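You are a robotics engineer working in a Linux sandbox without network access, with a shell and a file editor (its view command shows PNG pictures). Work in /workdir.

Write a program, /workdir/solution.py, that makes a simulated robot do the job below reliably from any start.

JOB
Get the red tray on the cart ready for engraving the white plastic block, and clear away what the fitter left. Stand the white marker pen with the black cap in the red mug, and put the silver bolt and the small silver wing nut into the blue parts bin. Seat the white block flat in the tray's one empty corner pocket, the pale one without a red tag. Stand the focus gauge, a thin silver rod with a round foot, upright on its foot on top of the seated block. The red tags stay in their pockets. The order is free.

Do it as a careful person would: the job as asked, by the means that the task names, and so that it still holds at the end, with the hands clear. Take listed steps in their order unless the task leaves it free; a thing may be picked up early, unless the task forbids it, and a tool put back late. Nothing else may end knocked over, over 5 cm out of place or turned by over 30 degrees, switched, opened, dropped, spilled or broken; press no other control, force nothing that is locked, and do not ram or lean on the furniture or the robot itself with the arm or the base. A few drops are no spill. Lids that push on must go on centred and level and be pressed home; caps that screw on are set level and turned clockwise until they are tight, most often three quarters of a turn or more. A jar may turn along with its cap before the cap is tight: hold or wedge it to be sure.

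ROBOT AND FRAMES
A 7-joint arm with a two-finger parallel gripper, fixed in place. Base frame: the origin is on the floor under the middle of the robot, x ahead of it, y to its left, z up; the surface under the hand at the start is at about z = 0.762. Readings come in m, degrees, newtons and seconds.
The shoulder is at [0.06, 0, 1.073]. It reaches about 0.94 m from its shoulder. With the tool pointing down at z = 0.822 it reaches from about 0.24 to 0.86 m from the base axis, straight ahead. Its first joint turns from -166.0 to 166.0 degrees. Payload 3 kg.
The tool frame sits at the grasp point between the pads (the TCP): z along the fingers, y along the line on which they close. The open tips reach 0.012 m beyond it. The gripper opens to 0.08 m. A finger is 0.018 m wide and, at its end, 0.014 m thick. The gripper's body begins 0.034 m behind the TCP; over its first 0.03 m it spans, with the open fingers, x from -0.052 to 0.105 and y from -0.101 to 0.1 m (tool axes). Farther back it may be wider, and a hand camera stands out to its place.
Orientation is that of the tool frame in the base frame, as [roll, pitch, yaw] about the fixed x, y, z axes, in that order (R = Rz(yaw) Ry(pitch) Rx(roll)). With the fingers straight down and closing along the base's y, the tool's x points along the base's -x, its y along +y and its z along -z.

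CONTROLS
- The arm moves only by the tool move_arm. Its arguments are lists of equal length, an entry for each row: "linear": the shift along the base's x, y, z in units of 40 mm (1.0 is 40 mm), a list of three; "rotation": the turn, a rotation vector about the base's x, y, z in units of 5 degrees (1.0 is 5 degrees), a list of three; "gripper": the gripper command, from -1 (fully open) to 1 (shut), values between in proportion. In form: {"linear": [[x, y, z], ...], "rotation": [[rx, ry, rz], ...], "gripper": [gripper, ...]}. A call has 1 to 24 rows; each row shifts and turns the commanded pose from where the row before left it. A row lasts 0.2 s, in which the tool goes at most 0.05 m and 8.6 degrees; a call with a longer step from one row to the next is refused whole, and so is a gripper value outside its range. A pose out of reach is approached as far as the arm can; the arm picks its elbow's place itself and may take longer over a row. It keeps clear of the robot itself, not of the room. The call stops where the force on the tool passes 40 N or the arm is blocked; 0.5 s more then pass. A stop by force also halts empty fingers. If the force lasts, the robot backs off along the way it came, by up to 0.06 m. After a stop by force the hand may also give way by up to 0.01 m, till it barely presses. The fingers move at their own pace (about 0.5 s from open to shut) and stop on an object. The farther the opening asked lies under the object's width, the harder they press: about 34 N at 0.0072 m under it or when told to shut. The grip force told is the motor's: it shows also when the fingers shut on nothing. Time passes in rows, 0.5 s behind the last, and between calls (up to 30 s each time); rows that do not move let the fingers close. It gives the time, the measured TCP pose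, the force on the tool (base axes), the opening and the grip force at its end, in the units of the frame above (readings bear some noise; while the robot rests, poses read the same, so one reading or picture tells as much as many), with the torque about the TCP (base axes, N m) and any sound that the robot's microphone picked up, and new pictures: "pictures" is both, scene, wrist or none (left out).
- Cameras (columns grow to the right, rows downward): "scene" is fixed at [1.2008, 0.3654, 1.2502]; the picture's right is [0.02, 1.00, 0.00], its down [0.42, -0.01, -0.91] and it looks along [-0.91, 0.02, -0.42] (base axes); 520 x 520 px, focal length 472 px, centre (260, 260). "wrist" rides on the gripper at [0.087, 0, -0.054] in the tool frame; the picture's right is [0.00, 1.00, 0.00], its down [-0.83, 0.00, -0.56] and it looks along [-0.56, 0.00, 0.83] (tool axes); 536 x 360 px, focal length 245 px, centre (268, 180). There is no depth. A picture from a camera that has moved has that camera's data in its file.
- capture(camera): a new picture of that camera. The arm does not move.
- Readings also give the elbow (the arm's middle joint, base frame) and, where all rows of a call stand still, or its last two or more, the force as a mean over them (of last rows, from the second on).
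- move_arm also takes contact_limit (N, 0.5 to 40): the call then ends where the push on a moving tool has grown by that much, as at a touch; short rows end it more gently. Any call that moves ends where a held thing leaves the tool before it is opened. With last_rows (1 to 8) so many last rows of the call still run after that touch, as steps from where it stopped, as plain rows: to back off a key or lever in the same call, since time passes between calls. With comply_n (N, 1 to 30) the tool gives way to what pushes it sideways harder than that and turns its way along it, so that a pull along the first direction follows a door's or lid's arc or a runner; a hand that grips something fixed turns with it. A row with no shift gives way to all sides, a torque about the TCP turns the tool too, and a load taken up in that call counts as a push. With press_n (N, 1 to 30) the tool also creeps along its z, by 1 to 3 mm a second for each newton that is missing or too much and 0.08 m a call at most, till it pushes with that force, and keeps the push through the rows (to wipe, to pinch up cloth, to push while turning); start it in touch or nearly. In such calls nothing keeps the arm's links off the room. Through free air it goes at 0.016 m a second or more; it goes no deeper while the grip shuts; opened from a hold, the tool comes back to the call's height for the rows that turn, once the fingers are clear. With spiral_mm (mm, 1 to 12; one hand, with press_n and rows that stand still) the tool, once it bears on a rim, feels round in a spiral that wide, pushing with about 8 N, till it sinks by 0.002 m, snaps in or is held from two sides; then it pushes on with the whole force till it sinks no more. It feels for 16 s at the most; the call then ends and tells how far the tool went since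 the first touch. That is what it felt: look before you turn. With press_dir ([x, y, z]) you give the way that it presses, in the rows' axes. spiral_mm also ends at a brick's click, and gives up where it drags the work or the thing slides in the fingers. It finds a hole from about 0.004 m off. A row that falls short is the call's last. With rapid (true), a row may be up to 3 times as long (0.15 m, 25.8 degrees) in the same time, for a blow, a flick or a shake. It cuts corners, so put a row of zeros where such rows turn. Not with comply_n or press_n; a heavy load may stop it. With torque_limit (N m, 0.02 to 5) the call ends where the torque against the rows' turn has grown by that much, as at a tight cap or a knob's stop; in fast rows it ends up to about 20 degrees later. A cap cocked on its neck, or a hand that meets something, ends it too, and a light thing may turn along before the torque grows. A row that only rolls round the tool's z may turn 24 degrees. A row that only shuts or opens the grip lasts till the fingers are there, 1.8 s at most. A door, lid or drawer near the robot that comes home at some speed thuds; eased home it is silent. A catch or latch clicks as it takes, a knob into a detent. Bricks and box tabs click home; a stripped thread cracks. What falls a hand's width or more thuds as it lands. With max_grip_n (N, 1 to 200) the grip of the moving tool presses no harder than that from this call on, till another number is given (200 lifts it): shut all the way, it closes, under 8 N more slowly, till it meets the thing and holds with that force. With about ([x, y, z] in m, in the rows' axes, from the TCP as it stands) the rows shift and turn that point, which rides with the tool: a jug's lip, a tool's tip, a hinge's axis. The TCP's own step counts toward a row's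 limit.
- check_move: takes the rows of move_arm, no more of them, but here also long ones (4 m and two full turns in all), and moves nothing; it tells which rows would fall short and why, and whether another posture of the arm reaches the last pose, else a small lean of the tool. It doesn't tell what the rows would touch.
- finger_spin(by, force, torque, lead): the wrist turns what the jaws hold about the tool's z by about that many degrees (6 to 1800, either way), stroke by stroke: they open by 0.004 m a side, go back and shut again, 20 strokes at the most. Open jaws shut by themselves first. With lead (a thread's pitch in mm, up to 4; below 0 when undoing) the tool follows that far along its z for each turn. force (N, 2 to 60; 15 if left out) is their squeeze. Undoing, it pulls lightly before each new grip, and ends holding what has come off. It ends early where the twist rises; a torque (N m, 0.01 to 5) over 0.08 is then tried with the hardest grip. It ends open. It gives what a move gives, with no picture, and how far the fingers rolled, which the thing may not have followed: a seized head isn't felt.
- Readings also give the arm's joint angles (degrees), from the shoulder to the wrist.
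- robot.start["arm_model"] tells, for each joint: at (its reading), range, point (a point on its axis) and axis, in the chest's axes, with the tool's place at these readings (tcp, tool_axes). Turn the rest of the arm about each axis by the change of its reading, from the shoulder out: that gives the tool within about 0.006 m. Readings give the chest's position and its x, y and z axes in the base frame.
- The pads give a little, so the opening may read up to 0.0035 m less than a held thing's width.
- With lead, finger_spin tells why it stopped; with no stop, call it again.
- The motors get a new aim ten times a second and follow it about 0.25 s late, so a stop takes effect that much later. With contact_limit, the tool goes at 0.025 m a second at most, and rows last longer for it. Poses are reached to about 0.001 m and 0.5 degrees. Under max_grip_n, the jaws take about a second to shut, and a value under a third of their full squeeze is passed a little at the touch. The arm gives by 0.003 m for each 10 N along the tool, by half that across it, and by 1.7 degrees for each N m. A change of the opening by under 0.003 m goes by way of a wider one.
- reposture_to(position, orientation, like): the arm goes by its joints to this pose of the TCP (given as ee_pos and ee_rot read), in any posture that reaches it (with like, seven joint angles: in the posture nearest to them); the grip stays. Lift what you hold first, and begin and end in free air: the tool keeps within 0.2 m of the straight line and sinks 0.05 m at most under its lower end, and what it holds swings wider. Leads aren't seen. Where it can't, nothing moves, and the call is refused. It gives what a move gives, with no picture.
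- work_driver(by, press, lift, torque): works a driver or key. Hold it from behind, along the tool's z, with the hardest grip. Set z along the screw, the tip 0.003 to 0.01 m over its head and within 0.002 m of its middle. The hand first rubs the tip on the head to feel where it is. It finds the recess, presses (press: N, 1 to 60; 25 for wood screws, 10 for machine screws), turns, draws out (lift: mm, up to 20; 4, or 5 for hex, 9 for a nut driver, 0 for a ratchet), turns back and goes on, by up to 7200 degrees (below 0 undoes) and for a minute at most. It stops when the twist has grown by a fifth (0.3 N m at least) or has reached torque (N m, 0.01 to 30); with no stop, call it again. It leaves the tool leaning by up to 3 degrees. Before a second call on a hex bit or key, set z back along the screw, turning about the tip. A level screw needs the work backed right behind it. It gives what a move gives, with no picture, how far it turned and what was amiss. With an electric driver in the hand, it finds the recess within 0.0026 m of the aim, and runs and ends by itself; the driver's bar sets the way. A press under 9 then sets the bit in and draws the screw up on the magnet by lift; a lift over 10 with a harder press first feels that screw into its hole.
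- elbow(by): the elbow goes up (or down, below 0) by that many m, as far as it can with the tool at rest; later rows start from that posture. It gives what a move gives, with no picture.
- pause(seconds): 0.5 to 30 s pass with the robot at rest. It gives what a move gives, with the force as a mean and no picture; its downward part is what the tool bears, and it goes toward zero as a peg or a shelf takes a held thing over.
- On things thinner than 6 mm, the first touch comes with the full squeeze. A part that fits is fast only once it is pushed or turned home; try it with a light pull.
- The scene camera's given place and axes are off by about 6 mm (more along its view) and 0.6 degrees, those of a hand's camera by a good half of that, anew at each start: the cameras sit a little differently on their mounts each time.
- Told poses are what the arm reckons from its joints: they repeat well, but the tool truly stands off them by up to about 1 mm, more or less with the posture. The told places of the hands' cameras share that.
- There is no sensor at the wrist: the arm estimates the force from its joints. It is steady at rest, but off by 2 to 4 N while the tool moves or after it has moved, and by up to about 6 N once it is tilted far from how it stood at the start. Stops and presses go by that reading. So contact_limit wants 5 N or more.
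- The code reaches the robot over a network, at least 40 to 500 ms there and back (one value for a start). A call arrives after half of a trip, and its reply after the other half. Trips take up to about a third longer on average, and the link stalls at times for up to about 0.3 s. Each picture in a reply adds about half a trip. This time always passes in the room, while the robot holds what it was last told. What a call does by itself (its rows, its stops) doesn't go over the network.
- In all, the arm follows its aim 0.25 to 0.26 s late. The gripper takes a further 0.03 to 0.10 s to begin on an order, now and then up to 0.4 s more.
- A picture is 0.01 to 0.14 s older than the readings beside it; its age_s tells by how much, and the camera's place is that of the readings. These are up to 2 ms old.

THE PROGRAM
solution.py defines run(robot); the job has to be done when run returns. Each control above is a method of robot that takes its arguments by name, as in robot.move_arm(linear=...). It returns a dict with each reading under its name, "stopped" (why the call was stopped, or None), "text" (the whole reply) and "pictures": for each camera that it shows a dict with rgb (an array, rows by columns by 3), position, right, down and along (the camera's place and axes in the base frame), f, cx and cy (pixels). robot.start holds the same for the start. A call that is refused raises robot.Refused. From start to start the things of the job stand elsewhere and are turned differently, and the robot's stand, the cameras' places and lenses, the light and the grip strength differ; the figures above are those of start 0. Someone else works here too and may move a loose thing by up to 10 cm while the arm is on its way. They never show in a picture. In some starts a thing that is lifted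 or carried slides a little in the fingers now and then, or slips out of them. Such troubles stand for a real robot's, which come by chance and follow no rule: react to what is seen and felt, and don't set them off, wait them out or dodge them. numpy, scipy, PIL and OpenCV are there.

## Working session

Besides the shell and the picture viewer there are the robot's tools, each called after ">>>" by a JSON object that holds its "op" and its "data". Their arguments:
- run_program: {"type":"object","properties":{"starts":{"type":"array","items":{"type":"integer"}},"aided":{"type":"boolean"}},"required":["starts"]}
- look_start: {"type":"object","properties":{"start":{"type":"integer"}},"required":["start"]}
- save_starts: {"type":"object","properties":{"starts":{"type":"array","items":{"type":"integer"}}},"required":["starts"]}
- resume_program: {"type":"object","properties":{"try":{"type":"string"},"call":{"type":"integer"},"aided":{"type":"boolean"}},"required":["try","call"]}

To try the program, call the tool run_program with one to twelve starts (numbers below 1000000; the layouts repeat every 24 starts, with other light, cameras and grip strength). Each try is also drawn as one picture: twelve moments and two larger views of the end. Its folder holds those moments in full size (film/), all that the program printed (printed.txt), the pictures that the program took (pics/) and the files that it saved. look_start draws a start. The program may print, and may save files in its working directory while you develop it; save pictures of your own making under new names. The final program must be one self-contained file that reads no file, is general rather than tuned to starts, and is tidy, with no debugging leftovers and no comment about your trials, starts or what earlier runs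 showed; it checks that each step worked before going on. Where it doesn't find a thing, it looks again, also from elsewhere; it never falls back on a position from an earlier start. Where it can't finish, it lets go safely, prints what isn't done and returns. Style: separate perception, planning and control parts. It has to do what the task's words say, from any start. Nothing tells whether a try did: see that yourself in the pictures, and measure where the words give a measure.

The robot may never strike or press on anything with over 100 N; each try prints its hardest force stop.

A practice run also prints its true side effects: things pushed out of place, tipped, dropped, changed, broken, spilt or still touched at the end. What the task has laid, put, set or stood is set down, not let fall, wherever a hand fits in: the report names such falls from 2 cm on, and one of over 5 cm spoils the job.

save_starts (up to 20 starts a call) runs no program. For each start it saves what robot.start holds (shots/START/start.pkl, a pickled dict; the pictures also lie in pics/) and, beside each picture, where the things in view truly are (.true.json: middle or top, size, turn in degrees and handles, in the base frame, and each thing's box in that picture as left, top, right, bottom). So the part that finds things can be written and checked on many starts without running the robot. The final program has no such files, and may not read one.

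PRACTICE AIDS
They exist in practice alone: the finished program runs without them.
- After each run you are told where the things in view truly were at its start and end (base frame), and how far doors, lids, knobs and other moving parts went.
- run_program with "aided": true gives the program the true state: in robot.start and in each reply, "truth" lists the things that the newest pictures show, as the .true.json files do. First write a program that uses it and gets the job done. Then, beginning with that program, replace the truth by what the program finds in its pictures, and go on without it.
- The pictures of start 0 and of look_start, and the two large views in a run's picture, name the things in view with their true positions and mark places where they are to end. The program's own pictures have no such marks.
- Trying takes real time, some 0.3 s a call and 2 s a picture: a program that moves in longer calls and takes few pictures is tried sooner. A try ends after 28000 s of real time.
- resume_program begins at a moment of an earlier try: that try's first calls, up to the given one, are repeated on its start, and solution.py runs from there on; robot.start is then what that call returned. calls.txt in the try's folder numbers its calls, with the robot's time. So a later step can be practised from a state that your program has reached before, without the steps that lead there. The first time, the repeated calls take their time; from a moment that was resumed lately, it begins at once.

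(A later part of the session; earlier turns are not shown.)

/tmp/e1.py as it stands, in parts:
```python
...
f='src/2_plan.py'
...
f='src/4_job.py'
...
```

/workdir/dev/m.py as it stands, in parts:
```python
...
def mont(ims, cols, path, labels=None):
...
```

>>> {"op": "run_program", "data": {"starts": [120,121,122,123,124,125,126,127,128,129,130,131], "aided": false}}

```text
start 120: the program ran to its end; ended at 529 s after 466 calls; force stops 0; side effects: none; picture: runs/018_start120/film.png
truly, at the start (base frame, m): marker pen middle [0.367, 0.562, 0.778], turned -45.0 degrees; red mug middle [0.016, 0.56, 0.811], turned 24.0 degrees; bolt middle [0.621, 0.566, 0.778], turned -45.0 degrees; parts bin middle [0.446, 0.1, 0.824], turned 33.0 degrees; wing nut middle [0.486, 0.705, 0.779], turned -45.0 degrees; white plastic block middle [0.361, 0.298, 0.769], turned 43.0 degrees; red tray corner pocket top [0.54, 0.445, 0.766], turned -42.0 degrees; focus gauge middle [0.213, 0.308, 0.798], turned -21.0 degrees; nut middle [0.455, 0.17, 0.77], turned 171.0 degrees; nut middle [0.431, 0.153, 0.77], turned 132.0 degrees; nut middle [0.405, 0.135, 0.77], turned 143.0 degrees; nut middle [0.382, 0.118, 0.77], turned 154.0 degrees; nut middle [0.421, 0.111, 0.77], turned 138.0 degrees; nut middle [0.395, 0.092, 0.77], turned 171.0 degrees; red tag blank middle [0.478, 0.499, 0.768], turned -42.0 degrees; red tag blank middle [0.576, 0.486, 0.768], turned -42.0 degrees
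truly, at the end (base frame, m): marker pen middle [-0.013, 0.562, 0.834], turned -45.0 degrees; red mug middle [0.016, 0.56, 0.811], turned 24.0 degrees; parts bin middle [0.446, 0.1, 0.824], turned 33.0 degrees; white plastic block middle [0.539, 0.445, 0.773], turned -41.0 degrees; red tray corner pocket top [0.54, 0.445, 0.766], turned -41.0 degrees; focus gauge middle [0.539, 0.445, 0.817], turned -15.0 degrees; red tag blank middle [0.478, 0.499, 0.768], turned -41.0 degrees; red tag blank middle [0.576, 0.486, 0.768], turned -41.0 degrees; red tag blank middle [0.515, 0.541, 0.768], turned -41.0 degrees; red tag blank middle [0.626, 0.543, 0.768], turned -41.0 degrees; red tag blank middle [0.416, 0.554, 0.768], turned -41.0 degrees; red tray middle [0.509, 0.597, 0.765], turned -41.0 degrees; red tag blank middle [0.566, 0.598, 0.768], turned -41.0 degrees; red tag blank middle [0.453, 0.595, 0.768], turned -41.0 degrees; red tag blank middle [0.664, 0.585, 0.768], turned -41.0 degrees; red tag blank middle [0.504, 0.653, 0.768], turned -41.0 degrees
the nut slipped out of the fingers
the block may have been moved
All done.

start 121: the program ran to its end; ended at 615 s after 432 calls; force stops 0; side effects: none; picture: runs/018_start121/film.png
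truly, at the start (base frame, m): marker pen middle [0.332, 0.597, 0.778], turned -45.0 degrees; red mug middle [0.081, 0.668, 0.811], turned 41.0 degrees; bolt middle [0.586, 0.601, 0.778], turned -45.0 degrees; parts bin middle [0.556, 0.185, 0.824], turned 87.0 degrees; wing nut middle [0.451, 0.74, 0.779], turned -45.0 degrees; white plastic block middle [0.221, 0.345, 0.769], turned -50.0 degrees; red tray corner pocket top [0.504, 0.48, 0.766], turned -42.0 degrees; focus gauge middle [0.414, 0.397, 0.798], turned 124.0 degrees; nut middle [0.532, 0.14, 0.77], turned -135.0 degrees; nut middle [0.503, 0.144, 0.77], turned -152.0 degrees; nut middle [0.472, 0.145, 0.77], turned -149.0 degrees; nut middle [0.532, 0.171, 0.77], turned -168.0 degrees; nut middle [0.503, 0.172, 0.77], turned -163.0 degrees; nut middle [0.468, 0.173, 0.77], turned -179.0 degrees; nut middle [0.504, 0.204, 0.77], turned -174.0 degrees; nut middle [0.469, 0.205, 0.77], turned -169.0 degrees
truly, at the end (base frame, m): red mug middle [0.081, 0.668, 0.811], turned 41.0 degrees; parts bin middle [0.556, 0.185, 0.824], turned 87.0 degrees; wing nut middle [0.602, 0.163, 0.772], turned -46.0 degrees; white plastic block middle [0.505, 0.48, 0.773], turned -42.0 degrees; red tray corner pocket top [0.504, 0.48, 0.766], turned -41.0 degrees; focus gauge middle [0.505, 0.48, 0.817], turned 120.0 degrees; red tag blank middle [0.443, 0.535, 0.768], turned -41.0 degrees; red tag blank middle [0.479, 0.576, 0.768], turned -41.0 degrees; red tag blank middle [0.541, 0.521, 0.768], turned -41.0 degrees; red tag blank middle [0.381, 0.589, 0.768], turned -41.0 degrees; red tag blank middle [0.417, 0.631, 0.768], turned -41.0 degrees; red tray middle [0.474, 0.632, 0.765], turned -41.0 degrees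; red tag blank middle [0.53, 0.634, 0.768], turned -41.0 degrees; red tag blank middle [0.592, 0.579, 0.768], turned -42.0 degrees; red tag blank middle [0.468, 0.688, 0.768], turned -41.0 degrees; red tag blank middle [0.319, 0.644, 0.768], turned -41.0 degrees
the block may have been moved
All done.

start 122: the program ran to its end; ended at 506 s after 414 calls; force stops 0; side effects: none; picture: runs/018_start122/film.png
truly, at the start (base frame, m): marker pen middle [0.332, 0.597, 0.778], turned -45.0 degrees; red mug middle [0.128, 0.637, 0.811], turned -137.0 degrees; bolt middle [0.586, 0.601, 0.778], turned -45.0 degrees; parts bin middle [0.67, 0.133, 0.824], turned 34.0 degrees; wing nut middle [0.451, 0.74, 0.779], turned -45.0 degrees; white plastic block middle [0.363, 0.456, 0.769], turned -9.0 degrees; red tray corner pocket top [0.504, 0.48, 0.766], turned -42.0 degrees; focus gauge middle [0.328, 0.386, 0.798], turned 74.0 degrees
truly, at the end (base frame, m): red mug middle [0.128, 0.637, 0.811], turned -137.0 degrees; parts bin middle [0.67, 0.133, 0.824], turned 34.0 degrees; white plastic block middle [0.504, 0.481, 0.773], turned -42.0 degrees; red tray corner pocket top [0.504, 0.48, 0.766], turned -41.0 degrees; focus gauge middle [0.504, 0.481, 0.817], turned 75.0 degrees; red tag blank middle [0.541, 0.521, 0.768], turned -41.0 degrees; red tag blank middle [0.443, 0.535, 0.768], turned -41.0 degrees; red tag blank middle [0.479, 0.576, 0.768], turned -41.0 degrees; red tag blank middle [0.592, 0.579, 0.768], turned -42.0 degrees; red tag blank middle [0.53, 0.634, 0.768], turned -41.0 degrees; red tray middle [0.474, 0.632, 0.765], turned -41.0 degrees; red tag blank middle [0.628, 0.62, 0.768], turned -41.0 degrees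; red tag blank middle [0.381, 0.589, 0.768], turned -41.0 degrees; red tag blank middle [0.417, 0.631, 0.768], turned -41.0 degrees; red tag blank middle [0.567, 0.675, 0.768], turned -41.0 degrees; red tag blank middle [0.468, 0.688, 0.768], turned -41.0 degrees
the bolt slipped out of the fingers
All done.

start 123: the program ran to its end; ended at 2807 s after 1770 calls; force stops 0; side effects: none; picture: runs/018_start123/film.png
truly, at the start (base frame, m): marker pen middle [0.367, 0.562, 0.778], turned -45.0 degrees; red mug middle [0.23, 0.334, 0.811], turned -129.0 degrees; bolt middle [0.621, 0.566, 0.778], turned -45.0 degrees; parts bin middle [0.559, 0.095, 0.824], turned -38.0 degrees; wing nut middle [0.486, 0.705, 0.779], turned -45.0 degrees; white plastic block middle [0.504, 0.286, 0.769], turned -46.0 degrees; red tray corner pocket top [0.54, 0.445, 0.766], turned -42.0 degrees; focus gauge middle [0.347, 0.214, 0.798], turned -133.0 degrees; nut middle [0.561, 0.122, 0.77], turned 66.0 degrees; nut middle [0.579, 0.145, 0.77], turned 71.0 degrees; nut middle [0.605, 0.126, 0.77], turned 61.0 degrees; nut middle [0.6, 0.173, 0.77], turned 56.0 degrees; nut middle [0.628, 0.108, 0.77], turned 100.0 degrees; nut middle [0.625, 0.153, 0.77], turned 65.0 degrees
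truly, at the end (base frame, m): marker pen middle [0.234, 0.338, 0.833], turned -120.0 degrees; red mug middle [0.23, 0.334, 0.811], turned -129.0 degrees; parts bin middle [0.559, 0.095, 0.824], turned -38.0 degrees; white plastic block middle [0.54, 0.445, 0.773], turned -42.0 degrees; red tray corner pocket top [0.54, 0.445, 0.766], turned -41.0 degrees; focus gauge middle [0.541, 0.445, 0.817], turned -135.0 degrees
the bolt slipped out of the fingers
the nut slipped out of the fingers
the nut was not found
the nut was not found
the nut was not found
Not done: the wing nut in the bin

start 124: the program ran to its end; ended at 637 s after 495 calls; force stops 0; side effects: none; picture: runs/018_start124/film.png
truly, at the start (base frame, m): marker pen middle [0.607, 0.137, 0.778], turned -90.0 degrees; red mug middle [0.466, 0.255, 0.811], turned -8.0 degrees; bolt middle [0.789, -0.039, 0.778], turned -90.0 degrees; parts bin middle [0.42, -0.48, 0.824], turned 108.0 degrees; wing nut middle [0.792, 0.155, 0.779], turned -90.0 degrees; white plastic block middle [0.526, 0.027, 0.769], turned -1.0 degrees; red tray corner pocket top [0.646, -0.067, 0.766], turned -87.0 degrees; focus gauge middle [0.327, -0.136, 0.798], turned 107.0 degrees; nut middle [0.354, -0.453, 0.77], turned -114.0 degrees; nut middle [0.364, -0.481, 0.77], turned -153.0 degrees; nut middle [0.403, -0.502, 0.77], turned -148.0 degrees; nut middle [0.332, -0.492, 0.77], turned -148.0 degrees; nut middle [0.375, -0.511, 0.77], turned -142.0 degrees
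truly, at the end (base frame, m): marker pen middle [0.436, 0.253, 0.833], turned -149.0 degrees; red mug middle [0.466, 0.255, 0.811], turned -8.0 degrees; parts bin middle [0.42, -0.48, 0.824], turned 108.0 degrees; white plastic block middle [0.647, -0.067, 0.773], turned -86.0 degrees; red tray corner pocket top [0.646, -0.067, 0.766], turned -87.0 degrees; focus gauge middle [0.645, -0.065, 0.817], turned -44.0 degrees; red tag blank middle [0.641, 0.015, 0.768], turned -87.0 degrees; red tag blank middle [0.701, -0.064, 0.768], turned -87.0 degrees; red tag blank middle [0.696, 0.018, 0.768], turned -87.0 degrees; red tag blank middle [0.778, -0.059, 0.768], turned -87.0 degrees; red tag blank middle [0.636, 0.097, 0.768], turned -87.0 degrees; red tray middle [0.732, 0.062, 0.765], turned -87.0 degrees; red tag blank middle [0.773, 0.023, 0.768], turned -87.0 degrees; red tag blank middle [0.691, 0.101, 0.768], turned -87.0 degrees; red tag blank middle [0.831, -0.056, 0.768], turned -86.0 degrees; red tag blank middle [0.768, 0.105, 0.768], turned -87.0 degrees
the gauge slipped out of the fingers
the gauge slipped out of the fingers
All done.

start 125: the program ran to its end; ended at 719 s after 554 calls; force stops 0; side effects: none; picture: runs/018_start125/film.png
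truly, at the start (base frame, m): marker pen middle [0.367, 0.562, 0.778], turned -45.0 degrees; red mug middle [0.231, 0.378, 0.811], turned -37.0 degrees; bolt middle [0.621, 0.566, 0.778], turned -45.0 degrees; parts bin middle [0.564, 0.043, 0.824], turned 74.0 degrees; wing nut middle [0.486, 0.705, 0.779], turned -45.0 degrees; white plastic block middle [0.488, 0.243, 0.769], turned 148.0 degrees; red tray corner pocket top [0.54, 0.445, 0.766], turned -42.0 degrees; focus gauge middle [0.356, 0.401, 0.798], turned -130.0 degrees; nut middle [0.524, 0.102, 0.77], turned -148.0 degrees; nut middle [0.517, 0.073, 0.77], turned 173.0 degrees; nut middle [0.509, 0.042, 0.77], turned -176.0 degrees; nut middle [0.537, 0.035, 0.77], turned 179.0 degrees
truly, at the end (base frame, m): marker pen middle [0.204, 0.396, 0.833], turned -43.0 degrees; red mug middle [0.231, 0.378, 0.811], turned -37.0 degrees; parts bin middle [0.564, 0.043, 0.824], turned 74.0 degrees; white plastic block middle [0.539, 0.445, 0.773], turned 138.0 degrees; red tray corner pocket top [0.54, 0.445, 0.766], turned -41.0 degrees; focus gauge middle [0.533, 0.437, 0.817], turned -179.0 degrees; red tag blank middle [0.576, 0.486, 0.768], turned -41.0 degrees; red tag blank middle [0.478, 0.499, 0.768], turned -41.0 degrees; red tag blank middle [0.515, 0.541, 0.768], turned -41.0 degrees; red tag blank middle [0.628, 0.544, 0.768], turned -42.0 degrees; red tag blank middle [0.566, 0.598, 0.768], turned -41.0 degrees; red tray middle [0.509, 0.597, 0.765], turned -41.0 degrees; red tag blank middle [0.664, 0.585, 0.768], turned -41.0 degrees; red tag blank middle [0.416, 0.554, 0.768], turned -41.0 degrees; red tag blank middle [0.453, 0.595, 0.768], turned -41.0 degrees; red tag blank middle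 [0.602, 0.639, 0.768], turned -41.0 degrees
the bolt slipped out of the fingers
the bolt slipped out of the fingers
the fingers missed the bolt
the gauge slipped out of the fingers
All done.

start 126: the program ran to its end; ended at 580 s after 443 calls; force stops 0; side effects: none; picture: runs/018_start126/film.png
truly, at the start (base frame, m): marker pen middle [0.657, 0.087, 0.778], turned -90.0 degrees; red mug middle [0.382, 0.265, 0.811], turned 159.0 degrees; bolt middle [0.839, -0.089, 0.778], turned -90.0 degrees; parts bin middle [0.391, -0.392, 0.824], turned 162.0 degrees; wing nut middle [0.842, 0.105, 0.779], turned -90.0 degrees; white plastic block middle [0.478, -0.207, 0.769], turned -86.0 degrees; red tray corner pocket top [0.696, -0.117, 0.766], turned -87.0 degrees; focus gauge middle [0.323, 0.027, 0.798], turned 27.0 degrees; nut middle [0.398, -0.419, 0.77], turned -94.0 degrees; nut middle [0.359, -0.437, 0.77], turned -99.0 degrees; nut middle [0.389, -0.446, 0.77], turned -88.0 degrees; nut middle [0.429, -0.427, 0.77], turned -60.0 degrees; nut middle [0.349, -0.47, 0.77], turned -94.0 degrees
truly, at the end (base frame, m): marker pen middle [0.399, 0.27, 0.832], turned -89.0 degrees; red mug middle [0.382, 0.265, 0.811], turned 159.0 degrees; parts bin middle [0.391, -0.392, 0.824], turned 162.0 degrees; white plastic block middle [0.697, -0.118, 0.773], turned -87.0 degrees; red tray corner pocket top [0.696, -0.117, 0.766], turned -87.0 degrees; focus gauge middle [0.697, -0.119, 0.817], turned 30.0 degrees; red tag blank middle [0.751, -0.114, 0.768], turned -87.0 degrees; red tag blank middle [0.691, -0.035, 0.768], turned -87.0 degrees; red tag blank middle [0.746, -0.032, 0.768], turned -87.0 degrees; red tag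 blank middle [0.828, -0.109, 0.768], turned -87.0 degrees; red tag blank middle [0.823, -0.027, 0.768], turned -87.0 degrees; red tray middle [0.782, 0.012, 0.765], turned -87.0 degrees; red tag blank middle [0.883, -0.106, 0.768], turned -87.0 degrees; red tag blank middle [0.686, 0.047, 0.768], turned -87.0 degrees; red tag blank middle [0.741, 0.051, 0.768], turned -87.0 degrees; red tag blank middle [0.878, -0.024, 0.768], turned -87.0 degrees
the block slipped out of the fingers
All done.

start 127: the program ran to its end; ended at 1386 s after 1028 calls; force stops 0; side effects: none; picture: runs/018_start127/film.png
truly, at the start (base frame, m): marker pen middle [0.367, 0.562, 0.778], turned -45.0 degrees; red mug middle [0.058, 0.493, 0.811], turned -162.0 degrees; bolt middle [0.621, 0.566, 0.778], turned -45.0 degrees; parts bin middle [0.508, 0.173, 0.824], turned 127.0 degrees; wing nut middle [0.486, 0.705, 0.779], turned -45.0 degrees; white plastic block middle [0.36, 0.35, 0.769], turned -5.0 degrees; red tray corner pocket top [0.54, 0.445, 0.766], turned -41.0 degrees; focus gauge middle [0.303, 0.292, 0.798], turned 124.0 degrees
truly, at the end (base frame, m): marker pen middle [0.076, 0.486, 0.833], turned -89.0 degrees; red mug middle [0.058, 0.493, 0.811], turned -162.0 degrees; bolt middle [0.543, 0.259, 0.773], turned 174.0 degrees; parts bin middle [0.508, 0.173, 0.824], turned 127.0 degrees; wing nut middle [0.569, 0.151, 0.776], turned 26.0 degrees; white plastic block middle [0.541, 0.445, 0.773], turned -41.0 degrees; red tray corner pocket top [0.54, 0.445, 0.766], turned -41.0 degrees; focus gauge middle [0.542, 0.444, 0.817], turned 120.0 degrees; nut middle [0.498, 0.147, 0.77], turned -129.0 degrees; nut middle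 [0.518, 0.122, 0.77], turned -95.0 degrees; nut middle [0.455, 0.154, 0.77], turned -134.0 degrees; nut middle [0.437, 0.177, 0.77], turned -95.0 degrees; nut middle [0.475, 0.129, 0.77], turned -123.0 degrees; nut middle [0.493, 0.107, 0.77], turned -113.0 degrees; nut middle [0.428, 0.133, 0.77], turned -129.0 degrees; nut middle [0.409, 0.158, 0.77], turned -142.0 degrees
the bolt slipped out of the fingers
the fingers missed the bolt
the fingers missed the bolt
the fingers missed the bolt
the fingers missed the bolt
the fingers missed the bolt
the fingers missed the bolt
the fingers missed the bolt
the fingers missed the bolt
the fingers missed the bolt
the fingers missed the bolt
the fingers missed the bolt
the fingers missed the bolt
the fingers missed the bolt
the bolt slipped out of the fingers
All done.

start 128: the program ran to its end; ended at 1552 s after 1115 calls; force stops 1, the hardest at 40 N; side effects: none; picture: runs/018_start128/film.png
truly, at the start (base frame, m): marker pen middle [0.367, 0.562, 0.778], turned -45.0 degrees; red mug middle [0.082, 0.439, 0.811], turned -45.0 degrees; bolt middle [0.621, 0.566, 0.778], turned -45.0 degrees; parts bin middle [0.525, 0.036, 0.824], turned 66.0 degrees; wing nut middle [0.486, 0.705, 0.779], turned -45.0 degrees; white plastic block middle [0.429, 0.257, 0.769], turned 34.0 degrees; red tray corner pocket top [0.54, 0.445, 0.766], turned -42.0 degrees; focus gauge middle [0.227, 0.327, 0.798], turned -116.0 degrees; nut middle [0.453, 0.087, 0.77], turned 169.0 degrees; nut middle [0.466, 0.115, 0.77], turned 157.0 degrees; nut middle [0.439, 0.057, 0.77], turned 159.0 degrees; nut middle [0.432, 0.03, 0.77], turned -171.0 degrees; nut middle [0.484, 0.073, 0.77], turned 165.0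 degrees; nut middle [0.496, 0.1, 0.77], turned -156.0 degrees; nut middle [0.471, 0.044, 0.77], turned 175.0 degrees; nut middle [0.461, 0.017, 0.77], turned -174.0 degrees
truly, at the end (base frame, m): marker pen middle [0.067, 0.436, 0.834], turned -93.0 degrees; red mug middle [0.082, 0.439, 0.811], turned -45.0 degrees; bolt middle [0.782, 0.36, 0.769], turned -146.0 degrees; parts bin middle [0.525, 0.036, 0.824], turned 66.0 degrees; white plastic block middle [0.539, 0.444, 0.773], turned -42.0 degrees; red tray corner pocket top [0.54, 0.445, 0.766], turned -41.0 degrees; focus gauge middle [0.541, 0.445, 0.817], turned -121.0 degrees; red tag blank middle [0.576, 0.486, 0.768], turned -41.0 degrees; red tag blank middle [0.627, 0.544, 0.768], turned -42.0 degrees; red tag blank middle [0.664, 0.585, 0.768], turned -41.0 degrees; nut middle [0.496, 0.1, 0.77], turned -156.0 degrees; nut middle [0.466, 0.115, 0.77], turned 157.0 degrees; nut middle [0.484, 0.073, 0.77], turned 165.0 degrees; red tag blank middle [0.515, 0.541, 0.768], turned -41.0 degrees; red tag blank middle [0.478, 0.499, 0.768], turned -41.0 degrees; red tag blank middle [0.565, 0.598, 0.768], turned -42.0 degrees
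the bolt slipped out of the fingers
the bolt slipped out of the fingers
the fingers missed the bolt
the fingers missed the bolt
the fingers missed the bolt
the bolt may have been moved
the fingers missed the bolt
the bolt may have been moved
the fingers missed the bolt
the bolt may have been moved
the fingers missed the bolt
the bolt may have been moved
the fingers missed the bolt
the fingers missed the bolt
the fingers missed the bolt
the fingers missed the bolt
the fingers missed the bolt
the fingers missed the bolt
the fingers missed the bolt
the fingers missed the bolt
the bolt may have been moved
the fingers missed the bolt
the fingers missed the bolt
the bolt may have been moved
Not done: the bolt in the bin

start 129: the program ran to its end; ended at 511 s after 427 calls; force stops 0; side effects: none; picture: runs/018_start129/film.png
truly, at the start (base frame, m): marker pen middle [0.527, -0.403, 0.778], turned -135.0 degrees; red mug middle [0.485, -0.083, 0.811], turned -42.0 degrees; bolt middle [0.53, -0.657, 0.778], turned -135.0 degrees; parts bin middle [0.094, -0.647, 0.824], turned 138.0 degrees; wing nut middle [0.669, -0.521, 0.779], turned -135.0 degrees; white plastic block middle [0.218, -0.513, 0.769], turned 110.0 degrees; red tray corner pocket top [0.409, -0.575, 0.766], turned -132.0 degrees; focus gauge middle [0.289, -0.278, 0.798], turned 102.0 degrees; red tag blank middle [0.464, -0.513, 0.768], turned -132.0 degrees; red tag blank middle [0.519, -0.452, 0.768], turned -132.0 degrees; red tag blank middle [0.505, -0.55, 0.768], turned -132.0 degrees; red tag blank middle [0.451, -0.612, 0.768], turned -132.0 degrees
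truly, at the end (base frame, m): marker pen middle [0.46, -0.066, 0.832], turned 165.0 degrees; red mug middle [0.485, -0.083, 0.811], turned -42.0 degrees; parts bin middle [0.094, -0.647, 0.824], turned 138.0 degrees; white plastic block middle [0.41, -0.574, 0.773], turned 48.0 degrees; red tray corner pocket top [0.409, -0.575, 0.766], turned -131.0 degrees; focus gauge middle [0.401, -0.581, 0.817], turned -150.0 degrees; red tag blank middle [0.451, -0.612, 0.768], turned -131.0 degrees; red tag blank middle [0.464, -0.513, 0.768], turned -131.0 degrees; red tag blank middle [0.505, -0.55, 0.768], turned -131.0 degrees; red tag blank middle [0.508, -0.663, 0.768], turned -132.0 degrees; red tray middle [0.561, -0.544, 0.765], turned -131.0 degrees; red tag blank middle [0.563, -0.601, 0.768], turned -131.0 degrees; red tag blank middle [0.519, -0.452, 0.768], turned -131.0 degrees; red tag blank middle [0.56, -0.488, 0.768], turned -131.0 degrees; red tag blank middle [0.549, -0.699, 0.768], turned -131.0 degrees; red tag blank middle [0.618, -0.539, 0.768], turned -131.0 degrees
the gauge slipped out of the fingers
All done.

start 130: the program ran to its end; ended at 602 s after 425 calls; force stops 0; side effects: none; picture: runs/018_start130/film.png
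truly, at the start (base frame, m): marker pen middle [0.657, 0.137, 0.778], turned -90.0 degrees; red mug middle [0.396, 0.308, 0.811], turned 92.0 degrees; bolt middle [0.839, -0.039, 0.778], turned -90.0 degrees; parts bin middle [0.532, -0.322, 0.824], turned -176.0 degrees; wing nut middle [0.842, 0.155, 0.779], turned -90.0 degrees; white plastic block middle [0.507, 0.038, 0.769], turned -111.0 degrees; red tray corner pocket top [0.696, -0.067, 0.766], turned -87.0 degrees; focus gauge middle [0.436, 0.016, 0.798], turned -40.0 degrees; red tag blank middle [0.691, 0.015, 0.768], turned -87.0 degrees; red tag blank middle [0.751, -0.064, 0.768], turned -87.0 degrees; red tag blank middle [0.686, 0.097, 0.768], turned -87.0 degrees; red tag blank middle [0.746, 0.018, 0.768], turned -87.0 degrees
truly, at the end (base frame, m): marker pen middle [0.395, 0.301, 0.832], turned -87.0 degrees; red mug middle [0.396, 0.308, 0.811], turned 92.0 degrees; parts bin middle [0.532, -0.322, 0.824], turned -176.0 degrees; wing nut middle [0.467, -0.297, 0.777], turned -78.0 degrees; white plastic block middle [0.695, -0.068, 0.773], turned -86.0 degrees; red tray corner pocket top [0.696, -0.067, 0.766], turned -87.0 degrees; focus gauge middle [0.695, -0.065, 0.817], turned -60.0 degrees; red tag blank middle [0.691, 0.015, 0.768], turned -87.0 degrees; red tag blank middle [0.751, -0.064, 0.768], turned -87.0 degrees; red tag blank middle [0.746, 0.018, 0.768], turned -87.0 degrees; red tag blank middle [0.686, 0.097, 0.768], turned -87.0 degrees; red tag blank middle [0.829, -0.059, 0.768], turned -86.0 degrees; red tray middle [0.782, 0.062, 0.765], turned -87.0 degrees; red tag blank middle [0.823, 0.023, 0.768], turned -86.0 degrees; red tag blank middle [0.741, 0.101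, 0.768], turned -87.0 degrees; red tag blank middle [0.883, -0.056, 0.768], turned -87.0 degrees
the gauge slipped out of the fingers
All done.

start 131: the program ran to its end; ended at 491 s after 393 calls; force stops 0; side effects: none; picture: runs/018_start131/film.png
truly, at the start (base frame, m): marker pen middle [0.332, 0.597, 0.778], turned -45.0 degrees; red mug middle [0.175, 0.317, 0.811], turned 146.0 degrees; bolt middle [0.586, 0.601, 0.778], turned -45.0 degrees; parts bin middle [0.487, 0.159, 0.824], turned -57.0 degrees; wing nut middle [0.451, 0.74, 0.779], turned -45.0 degrees; white plastic block middle [0.284, 0.39, 0.769], turned 172.0 degrees; red tray corner pocket top [0.504, 0.48, 0.766], turned -42.0 degrees; focus gauge middle [0.336, 0.199, 0.798], turned 91.0 degrees; nut middle [0.48, 0.21, 0.77], turned 81.0 degrees; nut middle [0.498, 0.184, 0.77], turned 47.0 degrees; nut middle [0.506, 0.224, 0.77], turned 63.0 degrees; nut middle [0.523, 0.2, 0.77], turned 52.0 degrees; nut middle [0.532, 0.241, 0.77], turned 66.0 degrees; nut middle [0.541, 0.174, 0.77], turned 42.0 degrees; nut middle [0.551, 0.22, 0.77], turned 37.0 degrees; nut middle [0.557, 0.15, 0.77], turned 81.0 degrees
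truly, at the end (base frame, m): marker pen middle [0.18, 0.316, 0.833], turned -44.0 degrees; red mug middle [0.175, 0.317, 0.811], turned 146.0 degrees; parts bin middle [0.487, 0.159, 0.824], turned -57.0 degrees; white plastic block middle [0.505, 0.48, 0.773], turned 139.0 degrees; red tray corner pocket top [0.504, 0.48, 0.766], turned -41.0 degrees; focus gauge middle [0.507, 0.47, 0.817], turned 120.0 degrees; red tag blank middle [0.541, 0.521, 0.768], turned -41.0 degrees; red tag blank middle [0.479, 0.576, 0.768], turned -41.0 degrees; red tag blank middle [0.443, 0.535, 0.768], turned -41.0 degrees; red tag blank middle [0.592, 0.579, 0.768], turned -42.0 degrees; red tag blank middle [0.53, 0.634, 0.768], turned -41.0 degrees; red tray middle [0.474, 0.632, 0.765], turned -41.0 degrees; red tag blank middle [0.627, 0.619, 0.768], turned -42.0 degrees; red tag blank middle [0.417, 0.631, 0.768], turned -41.0 degrees; red tag blank middle [0.381, 0.589, 0.768], turned -41.0 degrees; red tag blank middle [0.567, 0.675, 0.768], turned -41.0 degrees
All done.
```

View /workdir/runs/018_start128/film.png

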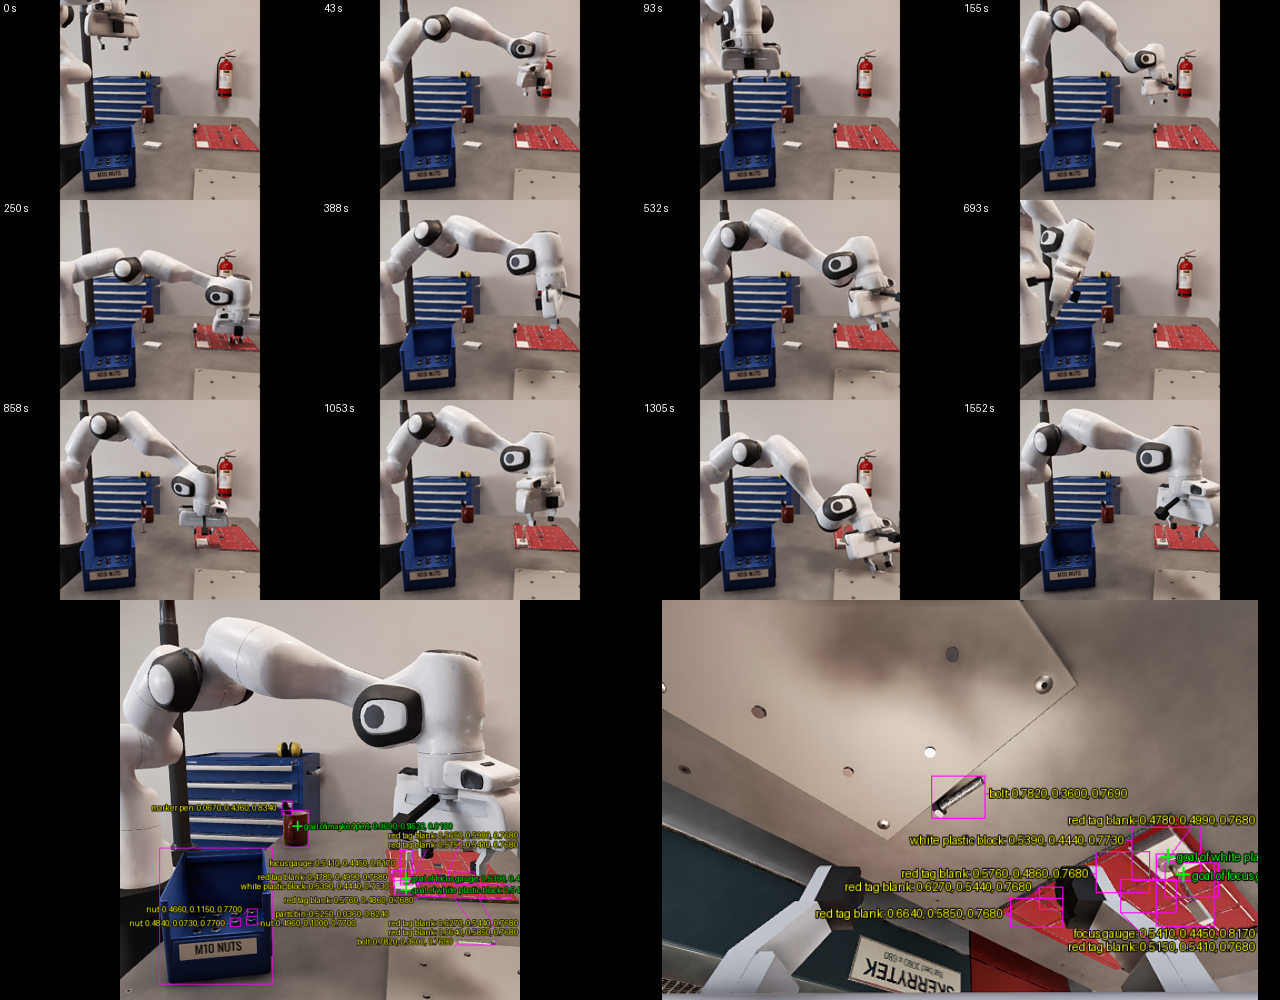

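```bash
cd /workdir/runs/018_start128; ls; ls pics | wc -l; ls pics | head -6; head -c 1500 calls.txt; echo; cat pics/$(ls pics | grep json | sed -n 20p); grep -n -i "stop\|force" calls.txt | head
```

```text
calls.txt
film
film.png
pics
printed.txt
solution.py
378
000_scene.json
000_scene.png
000_wrist.json
000_wrist.png
002_scene.json
002_scene.png
1 1.2 s pause
2 1.5 s capture
3 2.9 s check_move
4 4.9 s move_arm
5 6.2 s pause
6 6.6 s capture
7 7.2 s check_move
8 9.4 s move_arm
9 10.8 s pause
10 11.1 s capture
11 11.7 s check_move
12 14.0 s move_arm
13 15.2 s elbow
14 16.6 s pause
15 16.9 s capture
16 17.5 s check_move
17 19.7 s move_arm
18 20.9 s elbow
19 22.2 s pause
20 22.6 s capture
21 23.2 s check_move
22 25.4 s move_arm
23 26.6 s elbow
24 27.9 s pause
25 28.2 s capture
26 30.8 s check_move
27 31.2 s check_move
28 35.0 s move_arm
29 36.4 s elbow
30 37.8 s pause
31 38.1 s capture
32 38.8 s check_move
33 39.1 s check_move
34 42.9 s move_arm
35 44.3 s pause
36 44.6 s capture
37 45.2 s check_move
38 45.5 s check_move
39 51.2 s move_arm
40 54.1 s move_arm
41 55.5 s elbow
42 56.8 s pause
43 57.1 s capture
44 57.8 s check_move
45 58.1 s check_move
46 61.8 s move_arm
47 63.1 s pause
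48 63.4 s capture
49 69.3 s move_arm
50 69.7 s check_move
51 70.0 s check_move
52 74.1 s move_arm
53 75.4 s pause
54 75.8 s capture
55 76.4 s check_move
56 76.7 s check_move
57 80.4 s move_arm
58 81.7 s pause
59 82.0 s capture
60 82.7 s check_move
61 83.1 s check_move
62 86.8 s move_arm
63 87.9 s elbow
64 89.3 s pause
65 89.6 s capture
66 92.6 s check_move
67 93.0 s check_move
68 97.2 s move_arm
69 98.7 s elbow
70 100.0 s pause
71 100.4 s capture
72 101.0 s check_move
73 101.3 s check_move
74 105.0 s move_arm
75 106.5 s elbow
76 107.8 s pause
77 108.2 s capture
78 108.8 s check_move
79 109.2 s check_move
80 112.9 s move_arm
81 114.2 s pause
82 
{"position": [0.2133, 0.4521, 1.0583], "right": [-0.0006, -1.0, 0.0038], "down": [-0.898, 0.0022, 0.44], "along": [-0.4401, -0.0032, -0.898], "f": 245.1, "cx": 268.0, "cy": 180.0, "age_s": 0.101}
```

```bash
cd /workdir/dev; cat m.py; cat > sheet.py <<'EOF'
# contact sheet of a run's wrist pictures: sheet.py run from to step [cols]
import sys,glob,cv2,numpy as np
from m import mont
r='/workdir/runs/'+sys.argv[1]; F=[f for f in sorted(glob.glob(r+'/pics/*_wrist.png'),key=lambda f:int(f.split('/')[-1].split('_')[0]))]
num=lambda f:int(f.split('/')[-1].split('_')[0])
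a,b,s=map(int,sys.argv[2:5]); F=[f for f in F if a<=num(f)<=b][::s]
k=float(sys.argv[6]) if len(sys.argv)>6 else .6
mont([cv2.resize(cv2.imread(f)[...,::-1],None,fx=k,fy=k,interpolation=cv2.INTER_AREA) for f in F],int(sys.argv[5]) if len(sys.argv)>5 else 5,'/workdir/dev/a.png',[str(num(f)) for f in F])
print(len(F))
EOF
ls ../runs/018_start127/pics | grep wrist.png | tr '\n' ' ' | sed 's/_wrist.png//g'
```

```text
import sys, numpy as np, cv2
def mont(ims, cols, path, labels=None):
    h=max(i.shape[0] for i in ims); w=max(i.shape[1] for i in ims)
    rows=(len(ims)+cols-1)//cols
    out=np.zeros((rows*h,cols*w,3),np.uint8)
    for k,i in enumerate(ims):
        if i.ndim==2: i=np.dstack([i]*3)
        i=np.ascontiguousarray(i.astype(np.uint8))
        if labels: cv2.putText(i,str(labels[k]),(3,14),0,0.5,(255,255,0),1)
        out[k//cols*h:k//cols*h+i.shape[0],k%cols*w:k%cols*w+i.shape[1]]=i
    cv2.imwrite(path,out[...,::-1])
if __name__=='__main__':
    fs=sys.argv[3:]
    mont([cv2.imread(f)[...,::-1] for f in fs],int(sys.argv[2]),sys.argv[1],[f.split('/')[-1] for f in fs])
000 007 011 016 022 028 036 042 048 055 065 072 079 087 094 1005 1010 1016 1022 1027 102 1032 1039 1042 1052 1064 1069 1074 1079 1084 108 1090 114 120 127 134 140 146 153 160 167 173 180 185 191 196 205 208 223 229 236 243 250 256 262 268 273 279 284 289 296 302 308 314 319 324 329 335 340 345 351 356 361 368 374 380 385 392 400 403 414 419 424 432 435 444 450 458 465 468 478 483 489 497 501 511 516 521 530 533 542 547 553 561 564 573 579 587 595 598 607 612 619 626 629 638 651 656 661 668 671 683 695 700 707 714 717 726 738 744 751 758 761 770 782 788 793 800 803 812 817 824 834 837 847 852 857 865 868 877 882 888 896 899 909 914 920 927 930 939 944 951 960 963 973 978 983 990 993 
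```

View /workdir/runs/018_start123/film.png

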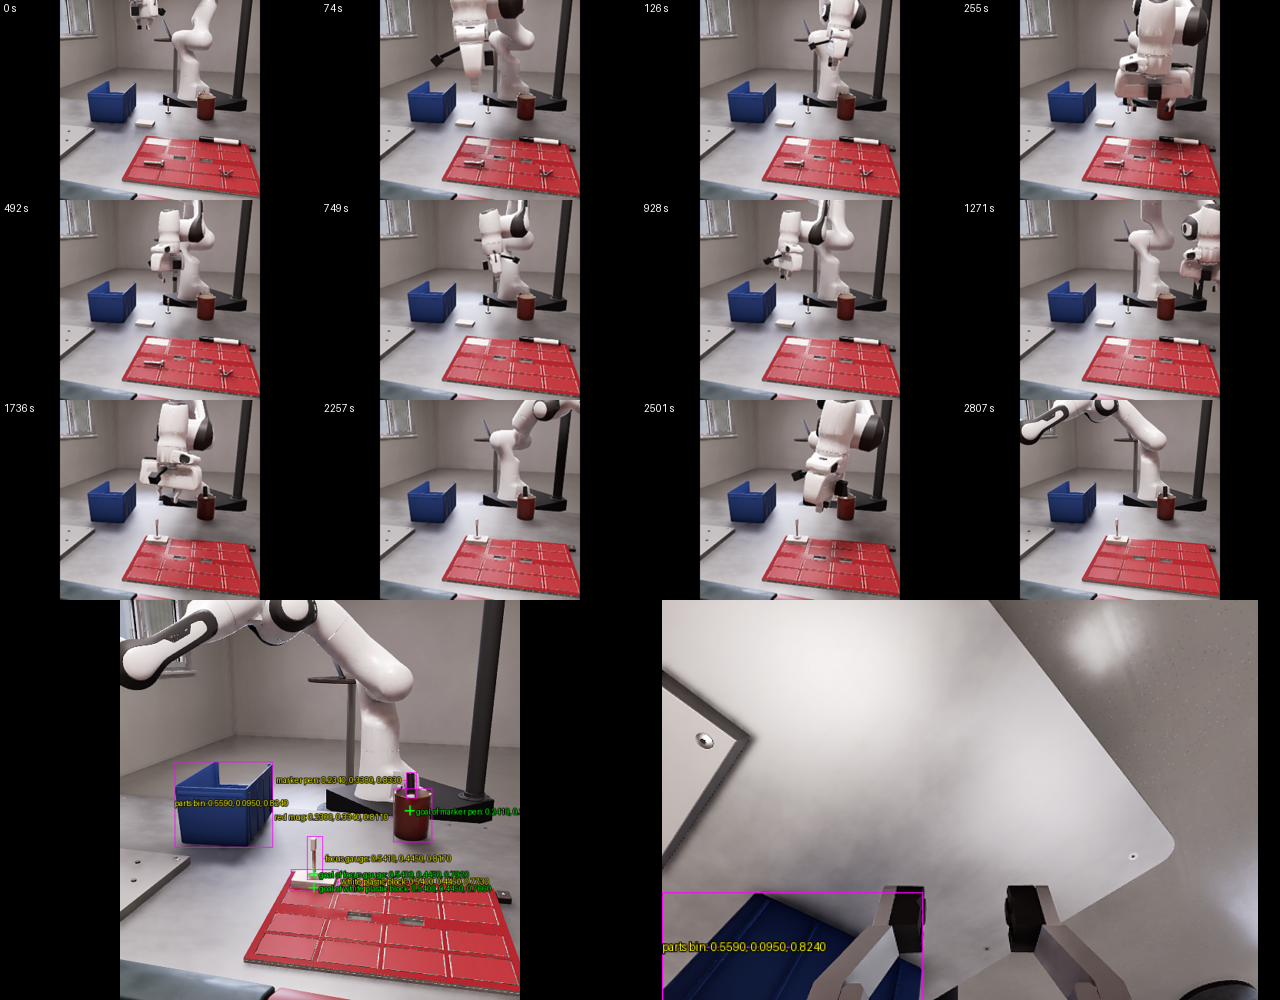

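```bash
cd /workdir/dev; awk '$2>480 && $2<800 && $4=="capture"{printf "%s:%d ",$1,$2}' ../runs/018_start123/calls.txt; python sheet.py 018_start123 330 560 1 6 .5
```

```text
308:484 315:499 320:508 326:517 332:526 338:535 343:541 348:549 357:573 360:577 370:594 380:609 386:617 392:626 398:634 404:642 410:651 416:659 422:668 428:678 437:699 440:703 451:722 461:736 466:743 471:751 476:759 481:766 486:774 491:783 498:796 35
```

View /workdir/dev/a.png

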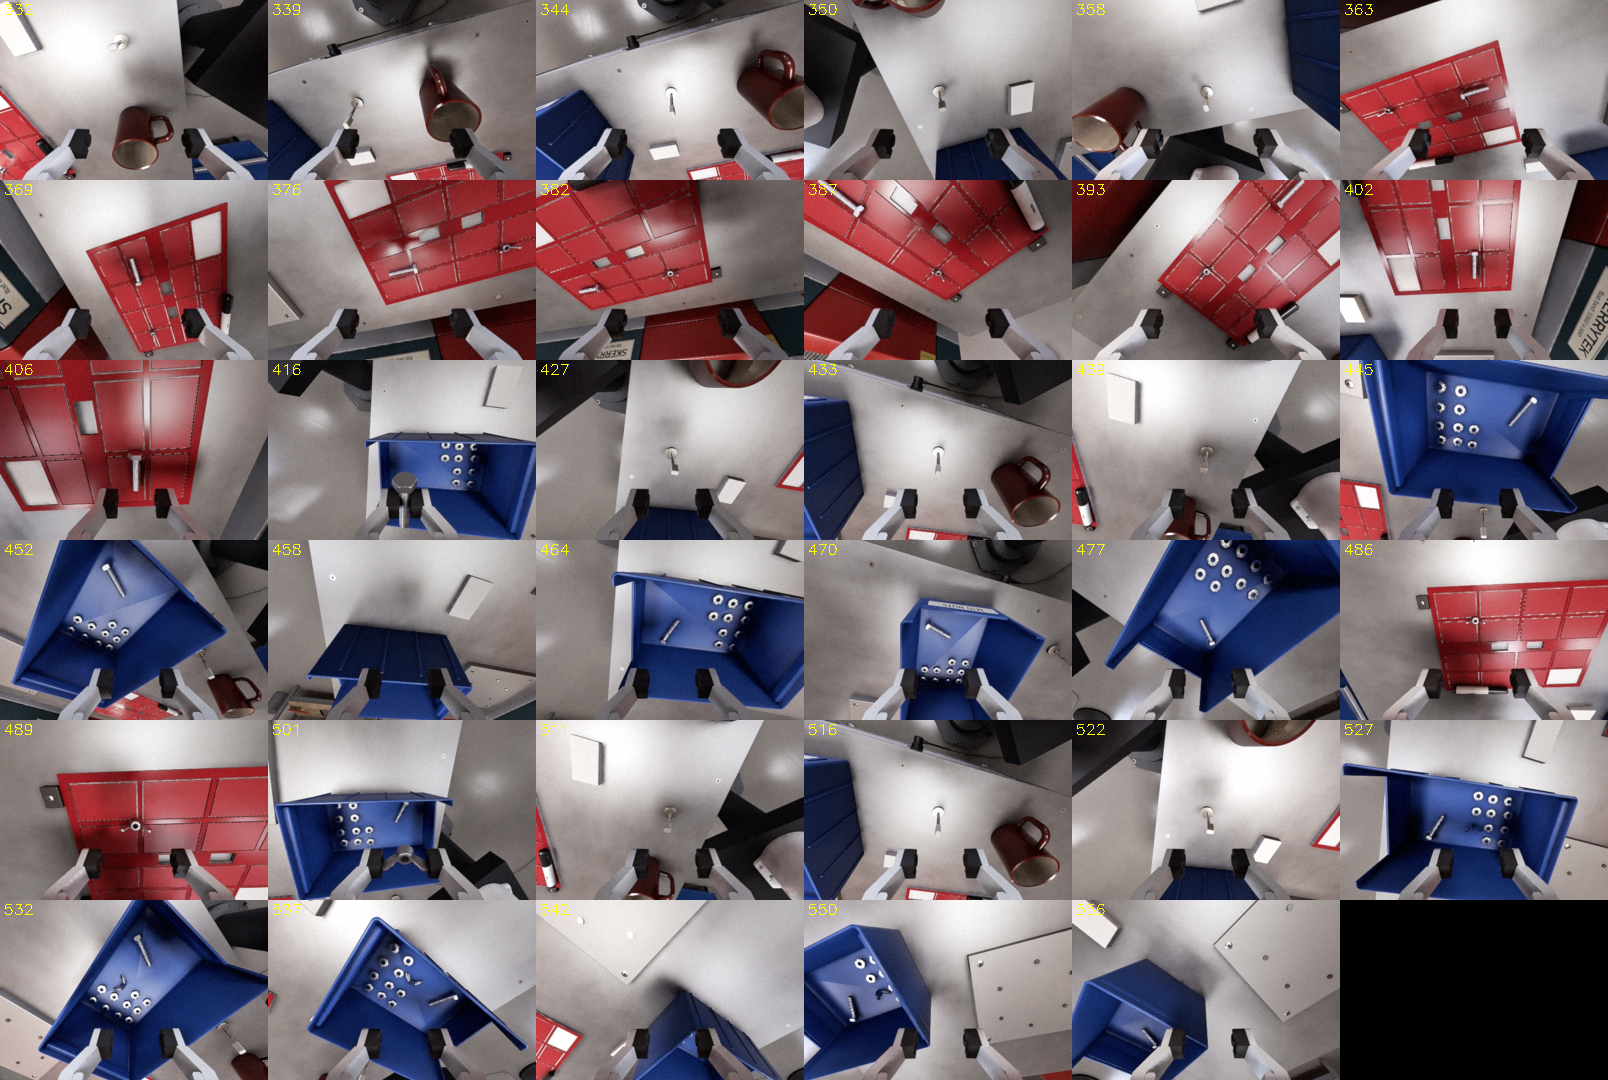

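```bash
cd /workdir/dev; python sheet.py 018_start127 385 600 1 6 .5
```

```text
34
```

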